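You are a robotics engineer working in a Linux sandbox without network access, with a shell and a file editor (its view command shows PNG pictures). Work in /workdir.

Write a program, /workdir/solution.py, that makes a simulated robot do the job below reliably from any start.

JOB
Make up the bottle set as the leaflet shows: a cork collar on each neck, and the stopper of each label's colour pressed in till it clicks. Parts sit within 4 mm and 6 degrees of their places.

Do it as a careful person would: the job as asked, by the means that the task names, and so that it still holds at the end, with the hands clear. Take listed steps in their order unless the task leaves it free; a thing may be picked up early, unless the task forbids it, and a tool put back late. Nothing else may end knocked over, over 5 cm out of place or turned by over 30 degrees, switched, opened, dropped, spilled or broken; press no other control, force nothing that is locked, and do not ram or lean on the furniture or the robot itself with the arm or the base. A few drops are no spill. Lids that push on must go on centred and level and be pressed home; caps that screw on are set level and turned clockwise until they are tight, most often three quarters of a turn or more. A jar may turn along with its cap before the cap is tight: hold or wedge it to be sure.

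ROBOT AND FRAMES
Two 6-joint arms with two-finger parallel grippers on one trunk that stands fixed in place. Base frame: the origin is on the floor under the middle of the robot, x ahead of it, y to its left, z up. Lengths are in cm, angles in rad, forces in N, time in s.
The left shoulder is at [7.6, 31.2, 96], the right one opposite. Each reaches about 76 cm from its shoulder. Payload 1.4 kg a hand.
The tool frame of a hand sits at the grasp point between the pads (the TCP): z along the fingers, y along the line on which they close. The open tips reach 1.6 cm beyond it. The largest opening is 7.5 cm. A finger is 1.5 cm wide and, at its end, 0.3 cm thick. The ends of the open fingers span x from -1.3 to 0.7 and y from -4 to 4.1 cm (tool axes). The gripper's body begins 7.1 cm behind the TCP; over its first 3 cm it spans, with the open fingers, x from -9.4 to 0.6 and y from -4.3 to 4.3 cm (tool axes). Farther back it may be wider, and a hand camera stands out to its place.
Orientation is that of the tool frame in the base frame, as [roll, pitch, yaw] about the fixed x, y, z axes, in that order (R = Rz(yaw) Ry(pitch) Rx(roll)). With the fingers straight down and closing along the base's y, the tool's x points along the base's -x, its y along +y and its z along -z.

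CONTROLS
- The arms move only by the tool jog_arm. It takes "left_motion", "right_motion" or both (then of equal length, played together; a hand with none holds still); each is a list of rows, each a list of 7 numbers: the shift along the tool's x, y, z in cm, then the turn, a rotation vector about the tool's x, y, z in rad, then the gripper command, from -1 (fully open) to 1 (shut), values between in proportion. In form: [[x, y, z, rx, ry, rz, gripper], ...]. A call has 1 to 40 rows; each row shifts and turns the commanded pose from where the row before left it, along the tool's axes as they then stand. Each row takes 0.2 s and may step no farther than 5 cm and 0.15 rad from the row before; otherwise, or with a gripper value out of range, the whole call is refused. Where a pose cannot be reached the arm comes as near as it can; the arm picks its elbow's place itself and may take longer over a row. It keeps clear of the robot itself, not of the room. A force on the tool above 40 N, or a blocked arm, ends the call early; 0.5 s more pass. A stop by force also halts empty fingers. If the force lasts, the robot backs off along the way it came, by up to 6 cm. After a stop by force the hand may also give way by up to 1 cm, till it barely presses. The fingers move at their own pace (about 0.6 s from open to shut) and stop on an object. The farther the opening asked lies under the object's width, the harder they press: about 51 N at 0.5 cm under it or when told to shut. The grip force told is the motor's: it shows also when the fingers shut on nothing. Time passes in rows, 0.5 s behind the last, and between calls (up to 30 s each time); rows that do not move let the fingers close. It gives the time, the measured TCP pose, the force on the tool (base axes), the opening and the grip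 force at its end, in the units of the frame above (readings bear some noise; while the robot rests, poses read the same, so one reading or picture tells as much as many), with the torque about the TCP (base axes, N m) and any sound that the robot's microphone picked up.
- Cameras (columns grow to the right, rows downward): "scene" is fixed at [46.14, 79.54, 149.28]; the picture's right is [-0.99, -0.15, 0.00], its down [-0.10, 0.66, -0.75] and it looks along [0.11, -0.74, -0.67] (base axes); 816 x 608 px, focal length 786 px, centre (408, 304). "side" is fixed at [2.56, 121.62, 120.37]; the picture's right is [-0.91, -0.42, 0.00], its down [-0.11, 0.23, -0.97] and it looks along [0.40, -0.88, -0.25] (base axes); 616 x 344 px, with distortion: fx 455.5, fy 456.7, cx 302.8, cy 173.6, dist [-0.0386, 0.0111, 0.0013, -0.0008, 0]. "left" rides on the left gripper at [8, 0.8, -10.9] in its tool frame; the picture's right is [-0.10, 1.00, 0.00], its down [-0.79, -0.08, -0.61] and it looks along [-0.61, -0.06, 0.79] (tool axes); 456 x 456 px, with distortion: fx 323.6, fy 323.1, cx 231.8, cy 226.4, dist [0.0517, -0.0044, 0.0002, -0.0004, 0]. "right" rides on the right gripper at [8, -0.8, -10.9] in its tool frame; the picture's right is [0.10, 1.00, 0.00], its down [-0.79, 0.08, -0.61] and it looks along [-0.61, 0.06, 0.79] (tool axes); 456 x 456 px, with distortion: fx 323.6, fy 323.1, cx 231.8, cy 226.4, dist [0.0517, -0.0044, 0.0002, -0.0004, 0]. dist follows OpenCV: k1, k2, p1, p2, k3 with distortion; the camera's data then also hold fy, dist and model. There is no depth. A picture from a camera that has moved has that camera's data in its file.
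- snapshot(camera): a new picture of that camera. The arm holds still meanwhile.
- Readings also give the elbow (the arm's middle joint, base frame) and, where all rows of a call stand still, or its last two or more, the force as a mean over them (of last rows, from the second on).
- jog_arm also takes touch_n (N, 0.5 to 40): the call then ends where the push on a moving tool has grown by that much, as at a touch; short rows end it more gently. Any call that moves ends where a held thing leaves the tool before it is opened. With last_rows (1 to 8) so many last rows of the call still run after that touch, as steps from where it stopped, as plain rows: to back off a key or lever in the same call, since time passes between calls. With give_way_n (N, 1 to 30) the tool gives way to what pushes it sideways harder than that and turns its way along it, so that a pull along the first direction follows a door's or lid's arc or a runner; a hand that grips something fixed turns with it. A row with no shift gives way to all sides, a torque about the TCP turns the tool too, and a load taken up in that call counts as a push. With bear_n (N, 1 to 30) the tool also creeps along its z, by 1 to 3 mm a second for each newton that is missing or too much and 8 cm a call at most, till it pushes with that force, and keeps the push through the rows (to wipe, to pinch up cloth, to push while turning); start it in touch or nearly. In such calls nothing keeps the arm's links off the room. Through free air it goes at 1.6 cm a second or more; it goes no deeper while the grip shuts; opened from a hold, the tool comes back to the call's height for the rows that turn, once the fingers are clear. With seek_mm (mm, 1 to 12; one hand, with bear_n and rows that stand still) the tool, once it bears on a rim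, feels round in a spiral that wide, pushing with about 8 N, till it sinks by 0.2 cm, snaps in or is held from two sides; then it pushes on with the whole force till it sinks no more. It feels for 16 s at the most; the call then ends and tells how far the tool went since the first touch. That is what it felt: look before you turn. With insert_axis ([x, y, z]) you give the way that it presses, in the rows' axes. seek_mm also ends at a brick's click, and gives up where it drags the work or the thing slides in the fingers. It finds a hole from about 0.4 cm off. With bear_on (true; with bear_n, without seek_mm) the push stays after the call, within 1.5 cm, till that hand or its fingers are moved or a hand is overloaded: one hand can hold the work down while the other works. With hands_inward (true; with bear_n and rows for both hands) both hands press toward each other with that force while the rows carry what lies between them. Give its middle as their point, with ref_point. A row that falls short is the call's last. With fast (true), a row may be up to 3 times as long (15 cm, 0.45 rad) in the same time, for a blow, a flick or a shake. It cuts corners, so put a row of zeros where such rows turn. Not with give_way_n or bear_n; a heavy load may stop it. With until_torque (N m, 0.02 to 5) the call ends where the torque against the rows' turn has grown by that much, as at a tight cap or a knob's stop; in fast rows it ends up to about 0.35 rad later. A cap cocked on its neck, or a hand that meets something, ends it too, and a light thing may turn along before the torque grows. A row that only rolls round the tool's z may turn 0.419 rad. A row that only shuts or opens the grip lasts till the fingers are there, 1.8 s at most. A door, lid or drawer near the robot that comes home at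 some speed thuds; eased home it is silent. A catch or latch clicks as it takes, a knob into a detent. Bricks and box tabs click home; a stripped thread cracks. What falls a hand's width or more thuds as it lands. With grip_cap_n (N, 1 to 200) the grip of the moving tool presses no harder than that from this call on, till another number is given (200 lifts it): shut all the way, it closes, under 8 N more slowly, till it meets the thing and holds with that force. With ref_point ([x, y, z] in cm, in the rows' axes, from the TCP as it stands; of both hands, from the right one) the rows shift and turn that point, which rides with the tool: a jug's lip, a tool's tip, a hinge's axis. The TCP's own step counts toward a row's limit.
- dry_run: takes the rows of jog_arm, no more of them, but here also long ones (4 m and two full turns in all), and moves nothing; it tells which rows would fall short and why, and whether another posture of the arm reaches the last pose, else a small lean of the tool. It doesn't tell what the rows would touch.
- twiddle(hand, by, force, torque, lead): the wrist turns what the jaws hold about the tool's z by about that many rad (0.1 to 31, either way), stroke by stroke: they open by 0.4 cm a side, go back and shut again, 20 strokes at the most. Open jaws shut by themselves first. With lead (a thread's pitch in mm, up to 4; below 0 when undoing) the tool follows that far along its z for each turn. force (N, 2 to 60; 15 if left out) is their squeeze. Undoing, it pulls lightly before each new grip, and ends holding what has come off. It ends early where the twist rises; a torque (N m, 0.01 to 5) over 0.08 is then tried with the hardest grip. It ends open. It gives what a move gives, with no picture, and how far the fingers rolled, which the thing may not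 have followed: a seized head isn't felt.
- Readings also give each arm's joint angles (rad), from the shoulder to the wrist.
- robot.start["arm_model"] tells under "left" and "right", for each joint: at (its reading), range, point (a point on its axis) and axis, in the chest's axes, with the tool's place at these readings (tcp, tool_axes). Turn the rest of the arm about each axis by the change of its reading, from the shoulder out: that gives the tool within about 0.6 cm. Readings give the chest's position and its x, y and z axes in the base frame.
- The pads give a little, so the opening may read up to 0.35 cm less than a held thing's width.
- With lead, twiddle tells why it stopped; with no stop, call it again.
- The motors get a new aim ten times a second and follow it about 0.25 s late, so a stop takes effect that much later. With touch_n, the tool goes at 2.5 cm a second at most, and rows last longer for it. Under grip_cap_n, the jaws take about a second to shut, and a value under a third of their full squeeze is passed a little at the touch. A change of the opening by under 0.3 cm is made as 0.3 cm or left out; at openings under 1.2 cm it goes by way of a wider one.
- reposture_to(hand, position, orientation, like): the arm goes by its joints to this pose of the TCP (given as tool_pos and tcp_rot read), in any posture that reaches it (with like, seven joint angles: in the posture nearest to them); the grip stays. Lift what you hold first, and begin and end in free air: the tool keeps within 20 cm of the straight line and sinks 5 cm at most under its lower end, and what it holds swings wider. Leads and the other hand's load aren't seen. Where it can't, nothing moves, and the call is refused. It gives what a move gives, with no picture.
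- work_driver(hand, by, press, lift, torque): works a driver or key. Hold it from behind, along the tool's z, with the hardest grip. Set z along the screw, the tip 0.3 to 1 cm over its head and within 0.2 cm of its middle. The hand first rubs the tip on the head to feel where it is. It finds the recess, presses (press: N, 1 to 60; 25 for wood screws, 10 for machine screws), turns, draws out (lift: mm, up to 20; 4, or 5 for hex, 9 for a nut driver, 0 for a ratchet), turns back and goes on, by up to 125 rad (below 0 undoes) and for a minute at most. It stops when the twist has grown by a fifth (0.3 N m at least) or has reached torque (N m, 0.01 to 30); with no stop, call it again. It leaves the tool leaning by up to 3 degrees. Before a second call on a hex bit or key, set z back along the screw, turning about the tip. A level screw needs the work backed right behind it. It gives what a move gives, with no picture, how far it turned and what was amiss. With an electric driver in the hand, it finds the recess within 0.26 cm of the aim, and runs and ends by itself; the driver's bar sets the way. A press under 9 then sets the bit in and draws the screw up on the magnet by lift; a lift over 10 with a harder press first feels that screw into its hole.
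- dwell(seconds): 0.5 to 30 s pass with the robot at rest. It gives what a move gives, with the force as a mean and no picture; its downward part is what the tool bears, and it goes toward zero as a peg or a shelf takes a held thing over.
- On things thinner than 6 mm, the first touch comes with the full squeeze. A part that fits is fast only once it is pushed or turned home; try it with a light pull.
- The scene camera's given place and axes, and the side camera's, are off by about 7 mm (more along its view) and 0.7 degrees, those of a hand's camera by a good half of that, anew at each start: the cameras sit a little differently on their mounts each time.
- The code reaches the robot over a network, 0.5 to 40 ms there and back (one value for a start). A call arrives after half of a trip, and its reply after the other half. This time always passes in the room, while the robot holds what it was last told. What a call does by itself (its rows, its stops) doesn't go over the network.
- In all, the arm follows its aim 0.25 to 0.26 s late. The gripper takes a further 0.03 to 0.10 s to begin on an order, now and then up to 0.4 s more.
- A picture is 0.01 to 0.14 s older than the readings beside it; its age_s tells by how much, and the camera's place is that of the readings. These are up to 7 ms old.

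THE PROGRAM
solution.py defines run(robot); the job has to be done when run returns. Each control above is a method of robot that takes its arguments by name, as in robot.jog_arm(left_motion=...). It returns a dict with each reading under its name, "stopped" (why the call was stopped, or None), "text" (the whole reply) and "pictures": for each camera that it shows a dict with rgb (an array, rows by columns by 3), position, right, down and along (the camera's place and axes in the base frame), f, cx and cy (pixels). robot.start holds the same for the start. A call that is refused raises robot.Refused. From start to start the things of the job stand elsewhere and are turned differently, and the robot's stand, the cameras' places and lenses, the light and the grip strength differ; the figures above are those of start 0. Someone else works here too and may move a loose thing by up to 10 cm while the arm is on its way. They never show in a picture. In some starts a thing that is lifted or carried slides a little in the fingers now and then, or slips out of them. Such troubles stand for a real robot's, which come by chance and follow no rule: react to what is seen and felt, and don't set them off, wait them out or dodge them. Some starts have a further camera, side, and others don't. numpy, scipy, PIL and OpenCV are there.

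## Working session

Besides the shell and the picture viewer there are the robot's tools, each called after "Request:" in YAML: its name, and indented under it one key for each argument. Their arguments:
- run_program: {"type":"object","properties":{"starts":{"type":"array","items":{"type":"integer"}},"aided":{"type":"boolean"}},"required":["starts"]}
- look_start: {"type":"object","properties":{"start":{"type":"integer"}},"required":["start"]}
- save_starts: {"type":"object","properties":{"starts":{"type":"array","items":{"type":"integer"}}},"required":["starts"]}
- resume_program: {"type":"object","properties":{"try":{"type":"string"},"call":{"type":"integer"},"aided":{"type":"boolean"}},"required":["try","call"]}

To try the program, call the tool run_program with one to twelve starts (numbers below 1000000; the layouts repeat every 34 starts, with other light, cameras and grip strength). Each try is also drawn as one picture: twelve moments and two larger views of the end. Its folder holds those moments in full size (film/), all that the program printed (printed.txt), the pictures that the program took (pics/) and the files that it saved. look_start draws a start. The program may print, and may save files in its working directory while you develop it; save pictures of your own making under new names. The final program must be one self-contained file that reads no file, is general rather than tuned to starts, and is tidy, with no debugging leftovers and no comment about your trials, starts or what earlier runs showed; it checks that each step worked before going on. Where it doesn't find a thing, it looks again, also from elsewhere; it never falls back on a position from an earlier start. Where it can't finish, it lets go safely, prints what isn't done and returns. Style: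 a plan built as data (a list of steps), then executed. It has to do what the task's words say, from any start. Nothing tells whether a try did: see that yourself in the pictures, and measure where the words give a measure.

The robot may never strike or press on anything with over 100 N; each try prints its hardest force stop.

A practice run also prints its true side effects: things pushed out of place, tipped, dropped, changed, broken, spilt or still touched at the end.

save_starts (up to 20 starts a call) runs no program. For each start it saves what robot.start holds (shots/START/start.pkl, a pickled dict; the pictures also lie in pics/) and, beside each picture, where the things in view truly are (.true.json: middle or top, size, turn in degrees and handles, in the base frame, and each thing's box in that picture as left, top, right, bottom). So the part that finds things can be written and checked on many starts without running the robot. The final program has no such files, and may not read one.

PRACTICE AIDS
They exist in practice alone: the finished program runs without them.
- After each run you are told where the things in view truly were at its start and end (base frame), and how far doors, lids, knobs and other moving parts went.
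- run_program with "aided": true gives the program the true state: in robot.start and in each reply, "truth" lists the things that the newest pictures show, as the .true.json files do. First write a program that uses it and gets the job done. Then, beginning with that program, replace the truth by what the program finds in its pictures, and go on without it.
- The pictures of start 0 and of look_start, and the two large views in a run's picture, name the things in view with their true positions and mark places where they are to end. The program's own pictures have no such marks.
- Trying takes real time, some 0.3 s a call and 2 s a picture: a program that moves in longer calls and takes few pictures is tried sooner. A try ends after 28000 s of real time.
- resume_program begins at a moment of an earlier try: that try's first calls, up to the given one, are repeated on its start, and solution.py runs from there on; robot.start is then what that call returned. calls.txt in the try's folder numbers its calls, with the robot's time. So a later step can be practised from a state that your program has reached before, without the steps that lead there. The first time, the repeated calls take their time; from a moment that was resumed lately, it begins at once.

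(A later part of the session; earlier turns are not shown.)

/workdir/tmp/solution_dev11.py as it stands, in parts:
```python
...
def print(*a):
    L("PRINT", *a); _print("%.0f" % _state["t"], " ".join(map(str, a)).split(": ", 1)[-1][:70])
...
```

Request:
run_program:
  starts: [695137,424425,699301,240179,296585,638875,510096,536120,20717,433048,896478,911664]

```text
start 695137: the program ran to its end; ended at 548 s after 412 calls; force stops 0; side effects: none; picture: runs/038_start695137/film.png
truly, at the start (base frame, cm): bottle stand middle [34.0, 8.3, 75.5], turned 80.0 degrees; green trial bottle middle [55.7, 13.5, 79.6], turned 85.0 degrees; cork neck collar middle [52.4, -28.4, 74.6], turned 103.0 degrees; brown trial bottle middle [47.1, 18.9, 79.6], turned -135.0 degrees; cork neck collar middle [59.8, -10.5, 74.6], turned 166.0 degrees; blue trial bottle middle [41.8, 35.3, 79.6], turned 142.0 degrees; cork neck collar middle [56.3, -2.4, 74.6], turned 177.0 degrees; clear trial bottle middle [28.9, 42.7, 79.6], turned -54.0 degrees; cork neck collar middle [46.4, -2.6, 74.6], turned 53.0 degrees; red trial stopper middle [45.7, -20.4, 75.7], turned 1.0 degrees; black trial stopper middle [36.2, -35.6, 75.7], turned -165.0 degrees; white trial stopper middle [44.7, -32.8, 75.7], turned 53.0 degrees; yellow trial stopper middle [30.2, -20.3, 75.7], turned -50.0 degrees; stopper holder middle [40.0, -13.5, 75.2], turned -90.0 degrees
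truly, at the end (base frame, cm): bottle stand middle [33.9, 8.3, 75.5], turned 80.0 degrees; green trial bottle middle [31.9, -2.9, 80.4], turned 54.0 degrees; cork neck collar middle [32.0, -2.8, 83.2], turned 94.0 degrees; brown trial bottle middle [33.2, 4.6, 80.4], turned -125.0 degrees; cork neck collar middle [33.2, 4.7, 83.2], turned -163.0 degrees; blue trial bottle middle [34.5, 12.1, 80.4], turned 132.0 degrees; cork neck collar middle [35.9, 19.5, 83.2], turned -175.0 degrees; clear trial bottle middle [35.8, 19.6, 80.4], turned -114.0 degrees; cork neck collar middle [34.6, 12.2, 83.2], turned 73.0 degrees; red trial stopper middle [31.9, -2.9, 85.8], turned 81.0 degrees; black trial stopper middle [33.2, 4.6, 85.8], turned -104.0 degrees; white trial stopper middle [34.5, 12.1, 85.8], turned 113.0 degrees; yellow trial stopper middle [35.8, 19.6, 85.8], turned 1.0 degrees; stopper holder middle [40.0, -13.5, 75.2], turned -90.0 degrees
put a collar on the green bottle: the cork collar is not to be seen

start 424425: the program ran to its end; ended at 766 s after 552 calls; force stops 0; side effects: none; picture: runs/038_start424425/film.png
truly, at the start (base frame, cm): bottle stand middle [48.7, 18.8, 75.5], turned -87.0 degrees; green trial bottle middle [37.4, 24.3, 79.6], turned -56.0 degrees; cork neck collar middle [67.0, 17.7, 74.6], turned 47.0 degrees; brown trial bottle middle [39.1, 40.1, 79.6], turned -68.0 degrees; cork neck collar middle [45.0, -27.5, 74.6], turned -94.0 degrees; blue trial bottle middle [59.6, 16.2, 79.6], turned 130.0 degrees; cork neck collar middle [72.4, -24.9, 74.6], turned 32.0 degrees; clear trial bottle middle [40.3, 51.9, 79.6], turned -150.0 degrees; cork neck collar middle [68.5, -12.3, 74.6], turned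 49.0 degrees; red trial stopper middle [45.0, -15.6, 75.7], turned 69.0 degrees; black trial stopper middle [51.3, -18.6, 75.7], turned -74.0 degrees; white trial stopper middle [67.7, -5.7, 75.7], turned 162.0 degrees; yellow trial stopper middle [36.5, 10.4, 75.7], turned -173.0 degrees; stopper holder middle [50.0, -3.5, 75.2], turned -90.0 degrees
truly, at the end (base frame, cm): bottle stand middle [48.8, 18.8, 75.5], turned -87.0 degrees; green trial bottle middle [48.2, 30.2, 80.4], turned -45.0 degrees; cork neck collar middle [48.3, 30.2, 83.2], turned 77.0 degrees; brown trial bottle middle [48.7, 22.6, 80.4], turned -85.0 degrees; cork neck collar middle [49.2, 7.5, 83.2], turned -68.0 degrees; blue trial bottle middle [49.0, 15.0, 80.4], turned 91.0 degrees; cork neck collar middle [49.0, 15.1, 83.2], turned 75.0 degrees; clear trial bottle middle [49.2, 7.5, 80.4], turned 152.0 degrees; cork neck collar middle [48.7, 22.6, 83.2], turned 108.0 degrees; red trial stopper middle [48.2, 30.2, 85.8], turned 121.0 degrees; black trial stopper middle [48.7, 22.6, 85.8], turned -32.0 degrees; white trial stopper middle [49.0, 15.0, 85.8], turned -176.0 degrees; yellow trial stopper middle [49.2, 7.5, 85.8], turned -170.0 degrees
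put a collar on the clear bottle: the cork collar is not to be seen
put a collar on the brown bottle: the cork collar does not find its way in

start 699301: the program ran to its end; ended at 715 s after 531 calls; force stops 0; side effects: none; picture: runs/038_start699301/film.png
truly, at the start (base frame, cm): bottle stand middle [29.5, 7.6, 75.5], turned 122.0 degrees; green trial bottle middle [21.3, 46.7, 79.6], turned 169.0 degrees; cork neck collar middle [49.2, -27.4, 74.6], turned -37.0 degrees; brown trial bottle middle [22.9, 32.4, 79.6], turned 65.0 degrees; cork neck collar middle [30.5, -29.0, 74.6], turned 151.0 degrees; blue trial bottle middle [45.2, 23.4, 79.6], turned -100.0 degrees; cork neck collar middle [22.4, -27.9, 74.6], turned 179.0 degrees; clear trial bottle middle [45.2, 32.4, 79.6], turned -136.0 degrees; cork neck collar middle [46.3, -6.1, 74.6], turned -144.0 degrees; red trial stopper middle [51.1, 4.4, 75.7], turned -80.0 degrees; black trial stopper middle [52.1, -38.2, 75.7], turned 44.0 degrees; white trial stopper middle [19.0, -18.3, 75.7], turned -10.0 degrees; yellow trial stopper middle [43.4, -38.8, 75.7], turned 136.0 degrees; stopper holder middle [35.0, -18.5, 75.2], turned -90.0 degrees; leaflet middle [69.6, -4.6, 87.3], turned -88.0 degrees
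truly, at the end (base frame, cm): bottle stand middle [29.5, 7.6, 75.5], turned 122.0 degrees; green trial bottle middle [35.3, -2.1, 80.4], turned 36.0 degrees; cork neck collar middle [27.4, 10.8, 83.2], turned 27.0 degrees; brown trial bottle middle [31.3, 4.3, 80.4], turned 26.0 degrees; cork neck collar middle [35.4, -2.1, 83.2], turned 143.0 degrees; blue trial bottle middle [27.4, 10.9, 80.4], turned -157.0 degrees; cork neck collar middle [31.4, 4.4, 83.2], turned 109.0 degrees; clear trial bottle middle [23.5, 17.2, 80.4], turned -116.0 degrees; cork neck collar middle [23.5, 17.3, 83.2], turned -114.0 degrees; red trial stopper middle [35.3, -2.1, 85.8], turned -98.0 degrees; black trial stopper middle [31.3, 4.3, 85.8], turned 107.0 degrees; white trial stopper middle [27.4, 10.9, 85.8], turned -88.0 degrees; yellow trial stopper middle [23.5, 17.2, 85.8], turned 167.0 degrees; stopper holder middle [35.0, -18.5, 75.2], turned -90.0 degrees
press the white stopper into the blue bottle: the white stopper does not find its way in

start 240179: the program ran to its end; ended at 746 s after 525 calls; force stops 0; side effects: none; picture: runs/038_start240179/film.png
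truly, at the start (base frame, cm): bottle stand middle [48.7, 18.8, 75.5], turned -87.0 degrees; green trial bottle middle [37.4, 24.3, 79.6], turned -56.0 degrees; cork neck collar middle [67.0, 17.7, 74.6], turned 47.0 degrees; brown trial bottle middle [39.1, 40.1, 79.6], turned -68.0 degrees; cork neck collar middle [45.0, -27.5, 74.6], turned -94.0 degrees; blue trial bottle middle [59.6, 16.2, 79.6], turned 130.0 degrees; cork neck collar middle [72.4, -24.9, 74.6], turned 32.0 degrees; clear trial bottle middle [40.3, 51.9, 79.6], turned -150.0 degrees; cork neck collar middle [68.5, -12.3, 74.6], turned 49.0 degrees; red trial stopper middle [45.0, -15.6, 75.7], turned 69.0 degrees; black trial stopper middle [51.3, -18.6, 75.7], turned -74.0 degrees; white trial stopper middle [67.7, -5.7, 75.7], turned 162.0 degrees; yellow trial stopper middle [36.5, 10.4, 75.7], turned -173.0 degrees; stopper holder middle [50.0, -3.5, 75.2], turned -90.0 degrees
truly, at the end (base frame, cm): bottle stand middle [48.8, 18.8, 75.5], turned -87.0 degrees; green trial bottle middle [48.2, 30.2, 80.4], turned -44.0 degrees; cork neck collar middle [48.3, 30.2, 83.2], turned 78.0 degrees; brown trial bottle middle [48.6, 22.6, 80.4], turned -86.0 degrees; cork neck collar middle [49.3, 7.5, 83.2], turned -41.0 degrees; blue trial bottle middle [48.9, 15.0, 80.4], turned 93.0 degrees; cork neck collar middle [49.0, 15.1, 83.2], turned 95.0 degrees; clear trial bottle middle [49.2, 7.4, 80.4], turned 154.0 degrees; cork neck collar middle [48.4, 22.6, 83.2], turned 101.0 degrees; red trial stopper middle [48.2, 30.2, 85.8], turned 122.0 degrees; black trial stopper middle [48.6, 22.6, 85.8], turned -32.0 degrees; white trial stopper middle [48.9, 15.0, 85.8], turned -165.0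 degrees; yellow trial stopper middle [49.2, 7.4, 85.8], turned -170.0 degrees
put a collar on the clear bottle: the cork collar is not where it was

start 296585: the program ran to its end; ended at 624 s after 462 calls; force stops 0; side effects: none; picture: runs/038_start296585/film.png
truly, at the start (base frame, cm): bottle stand middle [48.7, 18.8, 75.5], turned -87.0 degrees; green trial bottle middle [37.4, 24.3, 79.6], turned -56.0 degrees; cork neck collar middle [67.0, 17.7, 74.6], turned 47.0 degrees; brown trial bottle middle [39.1, 40.1, 79.6], turned -68.0 degrees; cork neck collar middle [45.0, -27.5, 74.6], turned -94.0 degrees; blue trial bottle middle [59.6, 16.2, 79.6], turned 130.0 degrees; cork neck collar middle [72.4, -24.9, 74.6], turned 32.0 degrees; clear trial bottle middle [40.3, 51.9, 79.6], turned -150.0 degrees; cork neck collar middle [68.5, -12.3, 74.6], turned 49.0 degrees; red trial stopper middle [45.0, -15.6, 75.7], turned 69.0 degrees; black trial stopper middle [51.3, -18.6, 75.7], turned -74.0 degrees; white trial stopper middle [67.7, -5.7, 75.7], turned 162.0 degrees; yellow trial stopper middle [36.5, 10.4, 75.7], turned -173.0 degrees; stopper holder middle [50.0, -3.5, 75.2], turned -90.0 degrees
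truly, at the end (base frame, cm): bottle stand middle [48.8, 18.8, 75.5], turned -87.0 degrees; green trial bottle middle [48.2, 30.2, 80.4], turned -44.0 degrees; cork neck collar middle [48.3, 30.2, 83.2], turned 76.0 degrees; brown trial bottle middle [48.6, 22.6, 80.4], turned -86.0 degrees; cork neck collar middle [49.2, 7.5, 83.2], turned -52.0 degrees; blue trial bottle middle [48.9, 15.0, 80.4], turned 93.0 degrees; cork neck collar middle [49.0, 15.0, 83.2], turned 85.0 degrees; clear trial bottle middle [49.2, 7.5, 80.4], turned 151.0 degrees; cork neck collar middle [48.6, 22.7, 83.2], turned 71.0 degrees; red trial stopper middle [48.2, 30.2, 85.8], turned 121.0 degrees; black trial stopper middle [48.6, 22.6, 85.8], turned -32.0 degrees; white trial stopper middle [48.9, 15.0, 85.8], turned -126.0 degrees; yellow trial stopper middle [49.2, 7.5, 85.8], turned -169.0 degrees

start 638875: the program ran to its end; ended at 678 s after 471 calls; force stops 0; side effects: none; picture: runs/038_start638875/film.png
truly, at the start (base frame, cm): bottle stand middle [43.6, 20.8, 75.5], turned 168.0 degrees; green trial bottle middle [43.7, 44.2, 79.6], turned 13.0 degrees; cork neck collar middle [40.1, -33.4, 74.6], turned -60.0 degrees; brown trial bottle middle [31.3, 38.8, 79.6], turned -36.0 degrees; cork neck collar middle [37.9, -22.3, 74.6], turned 101.0 degrees; blue trial bottle middle [62.8, 35.0, 79.6], turned -141.0 degrees; cork neck collar middle [52.3, -2.4, 74.6], turned 115.0 degrees; clear trial bottle middle [42.8, 53.3, 79.6], turned -82.0 degrees; cork neck collar middle [60.7, -28.0, 74.6], turned 38.0 degrees; red trial stopper middle [33.9, 1.5, 75.7], turned 18.0 degrees; black trial stopper middle [59.8, -35.0, 75.7],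 turned 113.0 degrees; white trial stopper middle [39.2, -5.2, 75.7], turned -72.0 degrees; yellow trial stopper middle [60.5, -11.4, 75.7], turned -84.0 degrees; stopper holder middle [40.0, -13.5, 75.2], turned -90.0 degrees
truly, at the end (base frame, cm): bottle stand middle [43.6, 20.8, 75.5], turned 168.0 degrees; green trial bottle middle [54.7, 18.5, 80.4], turned -19.0 degrees; cork neck collar middle [54.8, 18.4, 83.2], turned 5.0 degrees; brown trial bottle middle [47.3, 20.0, 80.4], turned -118.0 degrees; cork neck collar middle [39.9, 21.7, 83.2], turned 148.0 degrees; blue trial bottle middle [39.8, 21.7, 80.4], turned -169.0 degrees; cork neck collar middle [32.5, 23.1, 83.2], turned 132.0 degrees; clear trial bottle middle [32.4, 23.1, 80.4], turned -124.0 degrees; cork neck collar middle [47.4, 20.1, 83.2], turned 96.0 degrees; red trial stopper middle [54.7, 18.5, 85.8], turned 46.0 degrees; black trial stopper middle [47.3, 20.0, 85.8], turned 171.0 degrees; white trial stopper middle [39.8, 21.7, 85.8], turned -44.0 degrees; yellow trial stopper middle [32.4, 23.1, 85.8], turned -35.0 degrees; stopper holder middle [40.0, -13.5, 75.2], turned -90.0 degrees
stand the brown bottle in its hole: the brown bottle slipped from the left hand

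start 510096: the program ran to its end; ended at 543 s after 407 calls; force stops 0; side effects: none; picture: runs/038_start510096/film.png
truly, at the start (base frame, cm): bottle stand middle [38.1, 1.3, 75.5], turned -104.0 degrees; green trial bottle middle [50.9, 2.1, 79.6], turned -102.0 degrees; cork neck collar middle [35.5, -31.7, 74.6], turned -41.0 degrees; brown trial bottle middle [35.3, 22.6, 79.6], turned 20.0 degrees; cork neck collar middle [47.5, -47.9, 74.6], turned -80.0 degrees; blue trial bottle middle [52.1, 22.6, 79.6], turned 90.0 degrees; cork neck collar middle [35.1, -41.6, 74.6], turned -15.0 degrees; clear trial bottle middle [44.4, 34.2, 79.6], turned 168.0 degrees; cork neck collar middle [61.8, -14.7, 74.6], turned 98.0 degrees; red trial stopper middle [57.3, -41.3, 75.7], turned 14.0 degrees; black trial stopper middle [53.3, -9.9, 75.7], turned 141.0 degrees; white trial stopper middle [29.5, -18.9, 75.7], turned 140.0 degrees; yellow trial stopper middle [46.1, -31.1, 75.7], turned -77.0 degrees; stopper holder middle [45.0, -23.5, 75.2], turned -90.0 degrees
truly, at the end (base frame, cm): bottle stand middle [38.1, 1.3, 75.5], turned -104.0 degrees; green trial bottle middle [40.8, 12.3, 80.4], turned -127.0 degrees; cork neck collar middle [39.0, 5.0, 83.2], turned 5.0 degrees; brown trial bottle middle [38.9, 5.0, 80.4], turned 26.0 degrees; cork neck collar middle [35.3, -9.6, 83.2], turned -22.0 degrees; blue trial bottle middle [37.1, -2.4, 80.4], turned 27.0 degrees; cork neck collar middle [37.0, -2.5, 83.2], turned 56.0 degrees; clear trial bottle middle [35.4, -9.7, 80.4], turned 114.0 degrees; cork neck collar middle [40.9, 12.2, 83.2], turned 133.0 degrees; red trial stopper middle [40.8, 12.3, 85.8], turned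 81.0 degrees; black trial stopper middle [38.9, 5.0, 85.8], turned 169.0 degrees; white trial stopper middle [37.1, -2.4, 85.8], turned 156.0 degrees; yellow trial stopper middle [35.4, -9.7, 85.8], turned -40.0 degrees; stopper holder middle [45.0, -23.5, 75.2], turned -90.0 degrees

start 536120: the program ran to its end; ended at 520 s after 392 calls; force stops 0; side effects: none; picture: runs/038_start536120/film.png
truly, at the start (base frame, cm): bottle stand middle [45.4, 12.0, 75.5], turned -82.0 degrees; green trial bottle middle [55.7, 22.6, 79.6], turned -88.0 degrees; cork neck collar middle [62.3, -28.7, 74.6], turned -145.0 degrees; brown trial bottle middle [32.7, 24.7, 79.6], turned 3.0 degrees; cork neck collar middle [37.9, -28.1, 74.6], turned 95.0 degrees; blue trial bottle middle [44.5, 32.7, 79.6], turned 34.0 degrees; cork neck collar middle [32.0, 8.8, 74.6], turned 96.0 degrees; clear trial bottle middle [32.5, 34.3, 79.6], turned -30.0 degrees; cork neck collar middle [64.1, -15.9, 74.6], turned -1.0 degrees; red trial stopper middle [37.3, -20.7, 75.7], turned -46.0 degrees; black trial stopper middle [31.8, -2.7, 75.7], turned -48.0 degrees; white trial stopper middle [27.3, -30.2, 75.7], turned -76.0 degrees; yellow trial stopper middle [44.9, -26.7, 75.7], turned 6.0 degrees; stopper holder middle [40.0, -13.5, 75.2], turned -90.0 degrees; leaflet middle [70.7, 14.2, 87.3], turned -93.0 degrees
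truly, at the end (base frame, cm): bottle stand middle [45.4, 11.9, 75.5], turned -82.0 degrees; green trial bottle middle [43.7, 23.2, 80.4], turned -69.0 degrees; cork neck collar middle [47.1, 0.5, 83.2], turned -113.0 degrees; brown trial bottle middle [44.8, 15.7, 80.4], turned 28.0 degrees; cork neck collar middle [45.8, 8.3, 83.2], turned 132.0 degrees; blue trial bottle middle [45.9, 8.2, 80.4], turned -20.0 degrees; cork neck collar middle [43.7, 23.2, 83.2], turned 123.0 degrees; clear trial bottle middle [47.0, 0.6, 80.4], turned -115.0 degrees; cork neck collar middle [44.8, 15.7, 83.2], turned 26.0 degrees; red trial stopper middle [43.7, 23.2, 85.8], turned 1.0 degrees; black trial stopper middle [44.8, 15.7, 85.8], turned -20.0 degrees; white trial stopper middle [45.9, 8.2, 85.8], turned 42.0 degrees; yellow trial stopper middle [47.0, 0.6, 85.8], turned 34.0 degrees; stopper holder middle [40.0, -13.5, 75.2], turned -90.0 degrees

start 20717: the program ran to its end; ended at 553 s after 402 calls; force stops 0; side effects: none; picture: runs/038_start20717/film.png
truly, at the start (base frame, cm): bottle stand middle [43.7, 20.4, 75.5], turned -88.0 degrees; green trial bottle middle [32.2, 35.5, 79.6], turned -21.0 degrees; cork neck collar middle [32.1, 4.8, 74.6], turned -8.0 degrees; brown trial bottle middle [55.3, 34.4, 79.6], turned -48.0 degrees; cork neck collar middle [40.0, -10.9, 74.6], turned -157.0 degrees; blue trial bottle middle [38.3, 53.3, 79.6], turned -25.0 degrees; cork neck collar middle [28.8, -14.4, 74.6], turned -3.0 degrees; clear trial bottle middle [32.1, 20.9, 79.6], turned 133.0 degrees; cork neck collar middle [57.6, 13.6, 74.6], turned 34.0 degrees; red trial stopper middle [51.9, 5.8, 75.7], turned 178.0 degrees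; black trial stopper middle [54.9, 20.6, 75.7], turned 150.0 degrees; white trial stopper middle [27.5, 28.2, 75.7], turned 171.0 degrees; yellow trial stopper middle [53.4, -13.7, 75.7], turned 103.0 degrees; stopper holder middle [40.0, -3.5, 75.2], turned -90.0 degrees; leaflet middle [76.3, 14.0, 87.3], turned -86.0 degrees
truly, at the end (base frame, cm): bottle stand middle [43.6, 20.4, 75.5], turned -88.0 degrees; green trial bottle middle [43.2, 31.8, 80.4], turned -31.0 degrees; cork neck collar middle [43.5, 24.2, 83.2], turned 24.0 degrees; brown trial bottle middle [43.5, 24.2, 80.4], turned -43.0 degrees; cork neck collar middle [43.7, 16.7, 83.2], turned -119.0 degrees; blue trial bottle middle [43.7, 16.7, 80.4], turned -63.0 degrees; cork neck collar middle [44.0, 9.2, 83.2], turned 29.0 degrees; clear trial bottle middle [44.0, 9.1, 80.4], turned 126.0 degrees; cork neck collar middle [43.3, 31.9, 83.2], turned 76.0 degrees; red trial stopper middle [43.2, 31.8, 85.8], turned 170.0 degrees; black trial stopper middle [43.5, 24.2, 85.8], turned -169.0 degrees; white trial stopper middle [43.7, 16.7, 85.8], turned -137.0 degrees; yellow trial stopper middle [44.0, 9.1, 85.8], turned 125.0 degrees

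start 433048: the program ran to its end; ended at 534 s after 399 calls; force stops 0; side effects: none; picture: runs/038_start433048/film.png
truly, at the start (base frame, cm): bottle stand middle [43.1, 22.6, 75.5], turned -92.0 degrees; green trial bottle middle [27.8, 26.4, 79.6], turned 50.0 degrees; cork neck collar middle [28.0, -13.6, 74.6], turned 30.0 degrees; brown trial bottle middle [59.3, 16.9, 79.6], turned -82.0 degrees; cork neck collar middle [45.9, -16.7, 74.6], turned 110.0 degrees; blue trial bottle middle [53.8, 23.7, 79.6], turned 154.0 degrees; cork neck collar middle [29.2, 4.5, 74.6], turned 2.0 degrees; clear trial bottle middle [39.1, 44.4, 79.6], turned -132.0 degrees; cork neck collar middle [58.1, 3.1, 74.6], turned -163.0 degrees; red trial stopper middle [38.3, -30.6, 75.7], turned 119.0 degrees; black trial stopper middle [29.5, -21.5, 75.7], turned -171.0 degrees; white trial stopper middle [53.0, -14.4, 75.7], turned -16.0 degrees; yellow trial stopper middle [50.4, 2.9, 75.7], turned 0.0 degrees; stopper holder middle [40.0, -3.5, 75.2], turned -90.0 degrees; leaflet middle [74.3, 18.0, 87.3], turned -89.0 degrees
truly, at the end (base frame, cm): bottle stand middle [43.0, 22.6, 75.5], turned -93.0 degrees; green trial bottle middle [43.5, 34.0, 80.4], turned 68.0 degrees; cork neck collar middle [42.9, 18.8, 83.2], turned 91.0 degrees; brown trial bottle middle [43.1, 26.4, 80.4], turned -75.0 degrees; cork neck collar middle [42.4, 11.3, 83.2], turned 138.0 degrees; blue trial bottle middle [42.8, 18.8, 80.4], turned 163.0 degrees; cork neck collar middle [43.5, 34.0, 83.2], turned 69.0 degrees; clear trial bottle middle [42.5, 11.2, 80.4], turned 174.0 degrees; cork neck collar middle [43.1, 26.5, 83.2], turned -167.0 degrees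; red trial stopper middle [43.5, 34.0, 85.8], turned -144.0 degrees; black trial stopper middle [43.1, 26.4, 85.8], turned -115.0 degrees; white trial stopper middle [42.8, 18.8, 85.8], turned 21.0 degrees; yellow trial stopper middle [42.5, 11.2, 85.8], turned 57.0 degrees

start 896478: the program ran to its end; ended at 594 s after 447 calls; force stops 0; side effects: none; picture: runs/038_start896478/film.png
truly, at the start (base frame, cm): bottle stand middle [56.3, 14.0, 75.5], turned -88.0 degrees; green trial bottle middle [66.7, 22.0, 79.6], turned 125.0 degrees; cork neck collar middle [55.6, -28.6, 74.6], turned 179.0 degrees; brown trial bottle middle [46.9, 16.1, 79.6], turned -170.0 degrees; cork neck collar middle [73.4, -11.8, 74.6], turned -84.0 degrees; blue trial bottle middle [61.5, 38.7, 79.6], turned -123.0 degrees; cork neck collar middle [49.2, -18.5, 74.6], turned 67.0 degrees; clear trial bottle middle [47.9, 25.0, 79.6], turned 96.0 degrees; cork neck collar middle [41.1, -24.0, 74.6], turned -106.0 degrees; red trial stopper middle [43.3, 8.3, 75.7], turned -38.0 degrees; black trial stopper middle [65.6, 12.9, 75.7], turned 120.0 degrees; white trial stopper middle [67.2, -25.4, 75.7], turned -17.0 degrees; yellow trial stopper middle [41.1, -13.4, 75.7], turned 167.0 degrees; stopper holder middle [55.0, -8.5, 75.2], turned -90.0 degrees
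truly, at the end (base frame, cm): bottle stand middle [56.3, 14.0, 75.5], turned -88.0 degrees; green trial bottle middle [55.9, 25.4, 80.4], turned 127.0 degrees; cork neck collar middle [56.9, 2.5, 83.2], turned -149.0 degrees; brown trial bottle middle [56.2, 17.7, 80.4], turned -149.0 degrees; cork neck collar middle [55.9, 25.3, 83.2], turned -32.0 degrees; blue trial bottle middle [56.4, 10.2, 80.4], turned -170.0 degrees; cork neck collar middle [56.2, 17.6, 83.2], turned 99.0 degrees; clear trial bottle middle [56.8, 2.6, 80.4], turned 78.0 degrees; cork neck collar middle [56.5, 10.1, 83.2], turned -63.0 degrees; red trial stopper middle [55.9, 25.4, 85.8], turned -15.0 degrees; black trial stopper middle [56.2, 17.7, 85.8], turned 123.0 degrees; white trial stopper middle [56.4, 10.2, 85.8], turned 25.0 degrees; yellow trial stopper middle [56.8, 2.6, 85.8], turned 159.0 degrees

start 911664: the program ran to its end; ended at 622 s after 454 calls; force stops 0; side effects: none; picture: runs/038_start911664/film.png
truly, at the start (base frame, cm): bottle stand middle [35.7, 9.8, 75.5], turned 18.0 degrees; green trial bottle middle [47.0, 26.3, 79.6], turned -12.0 degrees; cork neck collar middle [47.6, -9.8, 74.6], turned -50.0 degrees; brown trial bottle middle [44.5, 41.9, 79.6], turned 1.0 degrees; cork neck collar middle [39.4, -7.3, 74.6], turned 9.0 degrees; blue trial bottle middle [31.6, 27.5, 79.6], turned -148.0 degrees; cork neck collar middle [40.6, -26.7, 74.6], turned 9.0 degrees; clear trial bottle middle [35.8, 38.3, 79.6], turned 1.0 degrees; cork neck collar middle [28.7, -30.7, 74.6], turned 5.0 degrees; red trial stopper middle [35.1, -37.8, 75.7], turned -127.0 degrees; black trial stopper middle [49.3, -16.3, 75.4], turned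 -125.0 degrees; white trial stopper middle [28.7, -10.5, 75.7], turned 148.0 degrees; yellow trial stopper middle [47.7, -35.4, 75.7], turned -172.0 degrees; stopper holder middle [35.0, -18.5, 75.2], turned -90.0 degrees; leaflet middle [64.5, 10.5, 87.3], turned -91.0 degrees
truly, at the end (base frame, cm): bottle stand middle [35.7, 9.8, 75.5], turned 18.0 degrees; green trial bottle middle [24.8, 6.1, 80.4], turned 6.0 degrees; cork neck collar middle [39.2, 11.0, 83.2], turned -21.0 degrees; brown trial bottle middle [32.1, 8.6, 80.4], turned -26.0 degrees; cork neck collar middle [46.4, 13.4, 83.2], turned 38.0 degrees; blue trial bottle middle [39.2, 11.0, 80.4], turned -127.0 degrees; cork neck collar middle [32.1, 8.6, 83.2], turned 67.0 degrees; clear trial bottle middle [46.5, 13.3, 80.4], turned -30.0 degrees; cork neck collar middle [24.8, 6.1, 83.2], turned 124.0 degrees; red trial stopper middle [24.8, 6.1, 85.8], turned -49.0 degrees; black trial stopper middle [32.1, 8.6, 85.8], turned -97.0 degrees; white trial stopper middle [39.2, 11.0, 85.8], turned 176.0 degrees; yellow trial stopper middle [46.5, 13.3, 85.8], turned -113.0 degrees; stopper holder middle [34.9, -18.5, 75.2], turned -90.0 degrees
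```

```bash
cd /workdir; ls runs/038_start695137 runs/038_start695137/film; cat > tmp/chk.py <<'E'
import numpy as np
# start: stand(x,y,yaw), bottles g,b,bl,c ; collars ; stoppers r,k,w,y  (copied from the run's reply)
D={695137:((33.9,8.3,80),[(31.9,-2.9),(33.2,4.6),(34.5,12.1),(35.8,19.6)],[(32,-2.8),(33.2,4.7),(35.9,19.5),(34.6,12.2)],[(31.9,-2.9),(33.2,4.6),(34.5,12.1),(35.8,19.6)]),
424425:((48.8,18.8,-87),[(48.2,30.2),(48.7,22.6),(49,15),(49.2,7.5)],[(48.3,30.2),(49.2,7.5),(49,15.1),(48.7,22.6)],[(48.2,30.2),(48.7,22.6),(49,15),(49.2,7.5)]),
699301:((29.5,7.6,122),[(35.3,-2.1),(31.3,4.3),(27.4,10.9),(23.5,17.2)],[(27.4,10.8),(35.4,-2.1),(31.4,4.4),(23.5,17.3)],[(35.3,-2.1),(31.3,4.3),(27.4,10.9),(23.5,17.2)]),
240179:((48.8,18.8,-87),[(48.2,30.2),(48.6,22.6),(48.9,15),(49.2,7.4)],[(48.3,30.2),(49.3,7.5),(49,15.1),(48.4,22.6)],[(48.2,30.2),(48.6,22.6),(48.9,15),(49.2,7.4)]),
296585:((48.8,18.8,-87),[(48.2,30.2),(48.6,22.6),(48.9,15),(49.2,7.5)],[(48.3,30.2),(49.2,7.5),(49,15),(48.6,22.7)],[(48.2,30.2),(48.6,22.6),(48.9,15),(49.2,7.5)]),
638875:((43.6,20.8,168),[(54.7,18.5),(47.3,20),(39.8,21.7),(32.4,23.1)],[(54.8,18.4),(39.9,21.7),(32.5,23.1),(47.4,20.1)],[(54.7,18.5),(47.3,20),(39.8,21.7),(32.4,23.1)]),
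510096:((38.1,1.3,-104),[(40.8,12.3),(38.9,5),(37.1,-2.4),(35.4,-9.7)],[(39,5),(35.3,-9.6),(37,-2.5),(40.9,12.2)],[(40.8,12.3),(38.9,5),(37.1,-2.4),(35.4,-9.7)]),
536120:((45.4,11.9,-82),[(43.7,23.2),(44.8,15.7),(45.9,8.2),(47,.6)],[(47.1,.5),(45.8,8.3),(43.7,23.2),(44.8,15.7)],[(43.7,23.2),(44.8,15.7),(45.9,8.2),(47,.6)]),
20717:((43.6,20.4,-88),[(43.2,31.8),(43.5,24.2),(43.7,16.7),(44,9.1)],[(43.5,24.2),(43.7,16.7),(44,9.2),(43.3,31.9)],[(43.2,31.8),(43.5,24.2),(43.7,16.7),(44,9.1)]),
433048:((43,22.6,-93),[(43.5,34),(43.1,26.4),(42.8,18.8),(42.5,11.2)],[(42.9,18.8),(42.4,11.3),(43.5,34),(43.1,26.5)],[(43.5,34),(43.1,26.4),(42.8,18.8),(42.5,11.2)]),
896478:((56.3,14,-88),[(55.9,25.4),(56.2,17.7),(56.4,10.2),(56.8,2.6)],[(56.9,2.5),(55.9,25.3),(56.2,17.6),(56.5,10.1)],[(55.9,25.4),(56.2,17.7),(56.4,10.2),(56.8,2.6)]),
911664:((35.7,9.8,18),[(24.8,6.1),(32.1,8.6),(39.2,11),(46.5,13.3)],[(39.2,11),(46.4,13.4),(32.1,8.6),(24.8,6.1)],[(24.8,6.1),(32.1,8.6),(39.2,11),(46.5,13.3)])}
for s,((x,y,a),B,C,S) in D.items():
    a=np.radians(a); H=np.array([x,y])+np.outer([-11.4,-3.8,3.8,11.4],[np.cos(a),np.sin(a)]); B,C,S=map(np.array,(B,C,S))
    dc=np.linalg.norm(C[:,None]-B,axis=2); dh=np.linalg.norm(C[:,None]-H,axis=2)
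    print(s,'bottle-hole %.2f'%np.linalg.norm(B-H,axis=1).max(),'collar-neck %.2f'%dc.min(1).max(),'collar-hole %.2f'%dh.min(1).max(),sorted(dc.argmin(1).tolist()),'stopper-neck %.2f'%np.linalg.norm(S-B,axis=1).max())
E
python3 tmp/chk.py; grep -c -i -E "snap|click" runs/038_*/calls.txt; head -5 runs/038_start695137/calls.txt
```

```text
runs/038_start695137:
calls.txt
film
film.png
pics
printed.txt
solution.py

runs/038_start695137/film:
00_0s.png
01_22s.png
02_55s.png
03_77s.png
04_98s.png
05_127s.png
06_183s.png
07_228s.png
08_284s.png
09_356s.png
10_493s.png
11_548s.png
695137 bottle-hole 0.11 collar-neck 0.14 collar-hole 0.16 [0, 1, 2, 3] stopper-neck 0.00
424425 bottle-hole 0.21 collar-neck 0.10 collar-hole 0.21 [0, 1, 2, 3] stopper-neck 0.00
699301 bottle-hole 0.24 collar-neck 0.14 collar-hole 0.14 [0, 1, 2, 3] stopper-neck 0.00
240179 bottle-hole 0.20 collar-neck 0.20 collar-hole 0.20 [0, 1, 2, 3] stopper-neck 0.00
296585 bottle-hole 0.21 collar-neck 0.10 collar-hole 0.21 [0, 1, 2, 3] stopper-neck 0.00
638875 bottle-hole 0.14 collar-neck 0.14 collar-hole 0.12 [0, 1, 2, 3] stopper-neck 0.00
510096 bottle-hole 0.12 collar-neck 0.14 collar-hole 0.21 [0, 1, 2, 3] stopper-neck 0.00
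536120 bottle-hole 0.11 collar-neck 0.14 collar-hole 0.21 [0, 1, 2, 3] stopper-neck 0.00
20717 bottle-hole 0.10 collar-neck 0.14 collar-hole 0.19 [0, 1, 2, 3] stopper-neck 0.00
433048 bottle-hole 0.10 collar-neck 0.14 collar-hole 0.14 [0, 1, 2, 3] stopper-neck 0.00
896478 bottle-hole 0.10 collar-neck 0.14 collar-hole 0.23 [0, 1, 2, 3] stopper-neck 0.00
911664 bottle-hole 0.19 collar-neck 0.14 collar-hole 0.19 [0, 1, 2, 3] stopper-neck 0.00
runs/038_start20717/calls.txt:81
runs/038_start240179/calls.txt:110
runs/038_start296585/calls.txt:95
runs/038_start424425/calls.txt:117
runs/038_start433048/calls.txt:80
runs/038_start510096/calls.txt:80
runs/038_start536120/calls.txt:81
runs/038_start638875/calls.txt:98
runs/038_start695137/calls.txt:85
runs/038_start699301/calls.txt:103
runs/038_start896478/calls.txt:93
runs/038_start911664/calls.txt:94
1 1.0 s reposture_to
2 3.3 s jog_arm
3 4.1 s reposture_to
4 6.6 s jog_arm
5 6.7 s snapshot
```

View /workdir/runs/038_start638875/film.png

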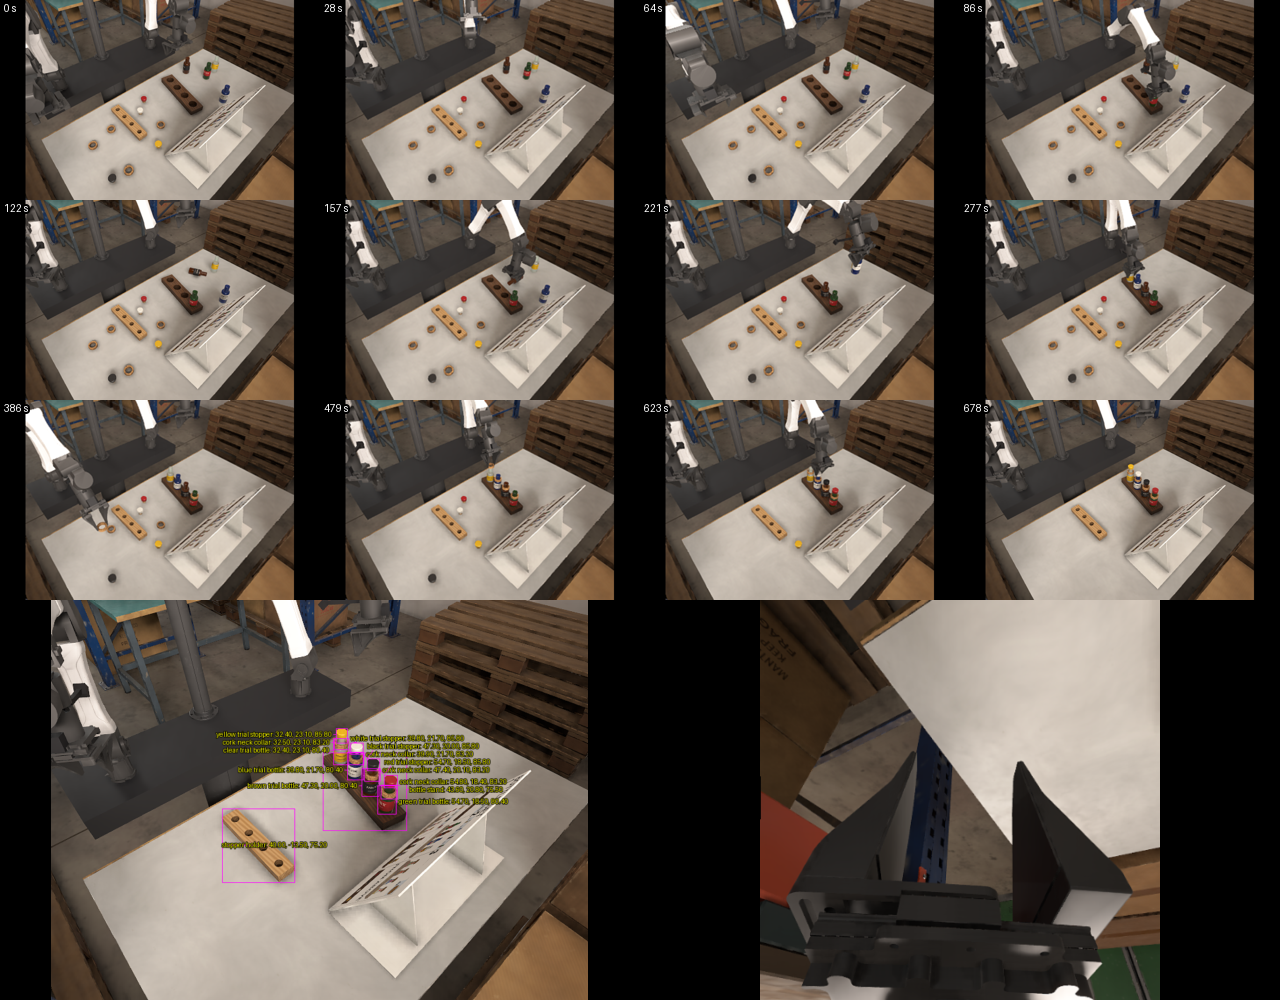

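```bash
cd /workdir; md5sum solution.py; python3 -c "
import random; r=random.SystemRandom(); s=[34*r.randrange(30,29000)+l for l in (2,4,5,6,9,12,13,17,19,21,26,30)]; print(s)"
```

```text
a27d61643d58040c58429502d8d9fc8d  solution.py
[255614, 942382, 247491, 867652, 774325, 842396, 48293, 893299, 247097, 960011, 861110, 366380]
```

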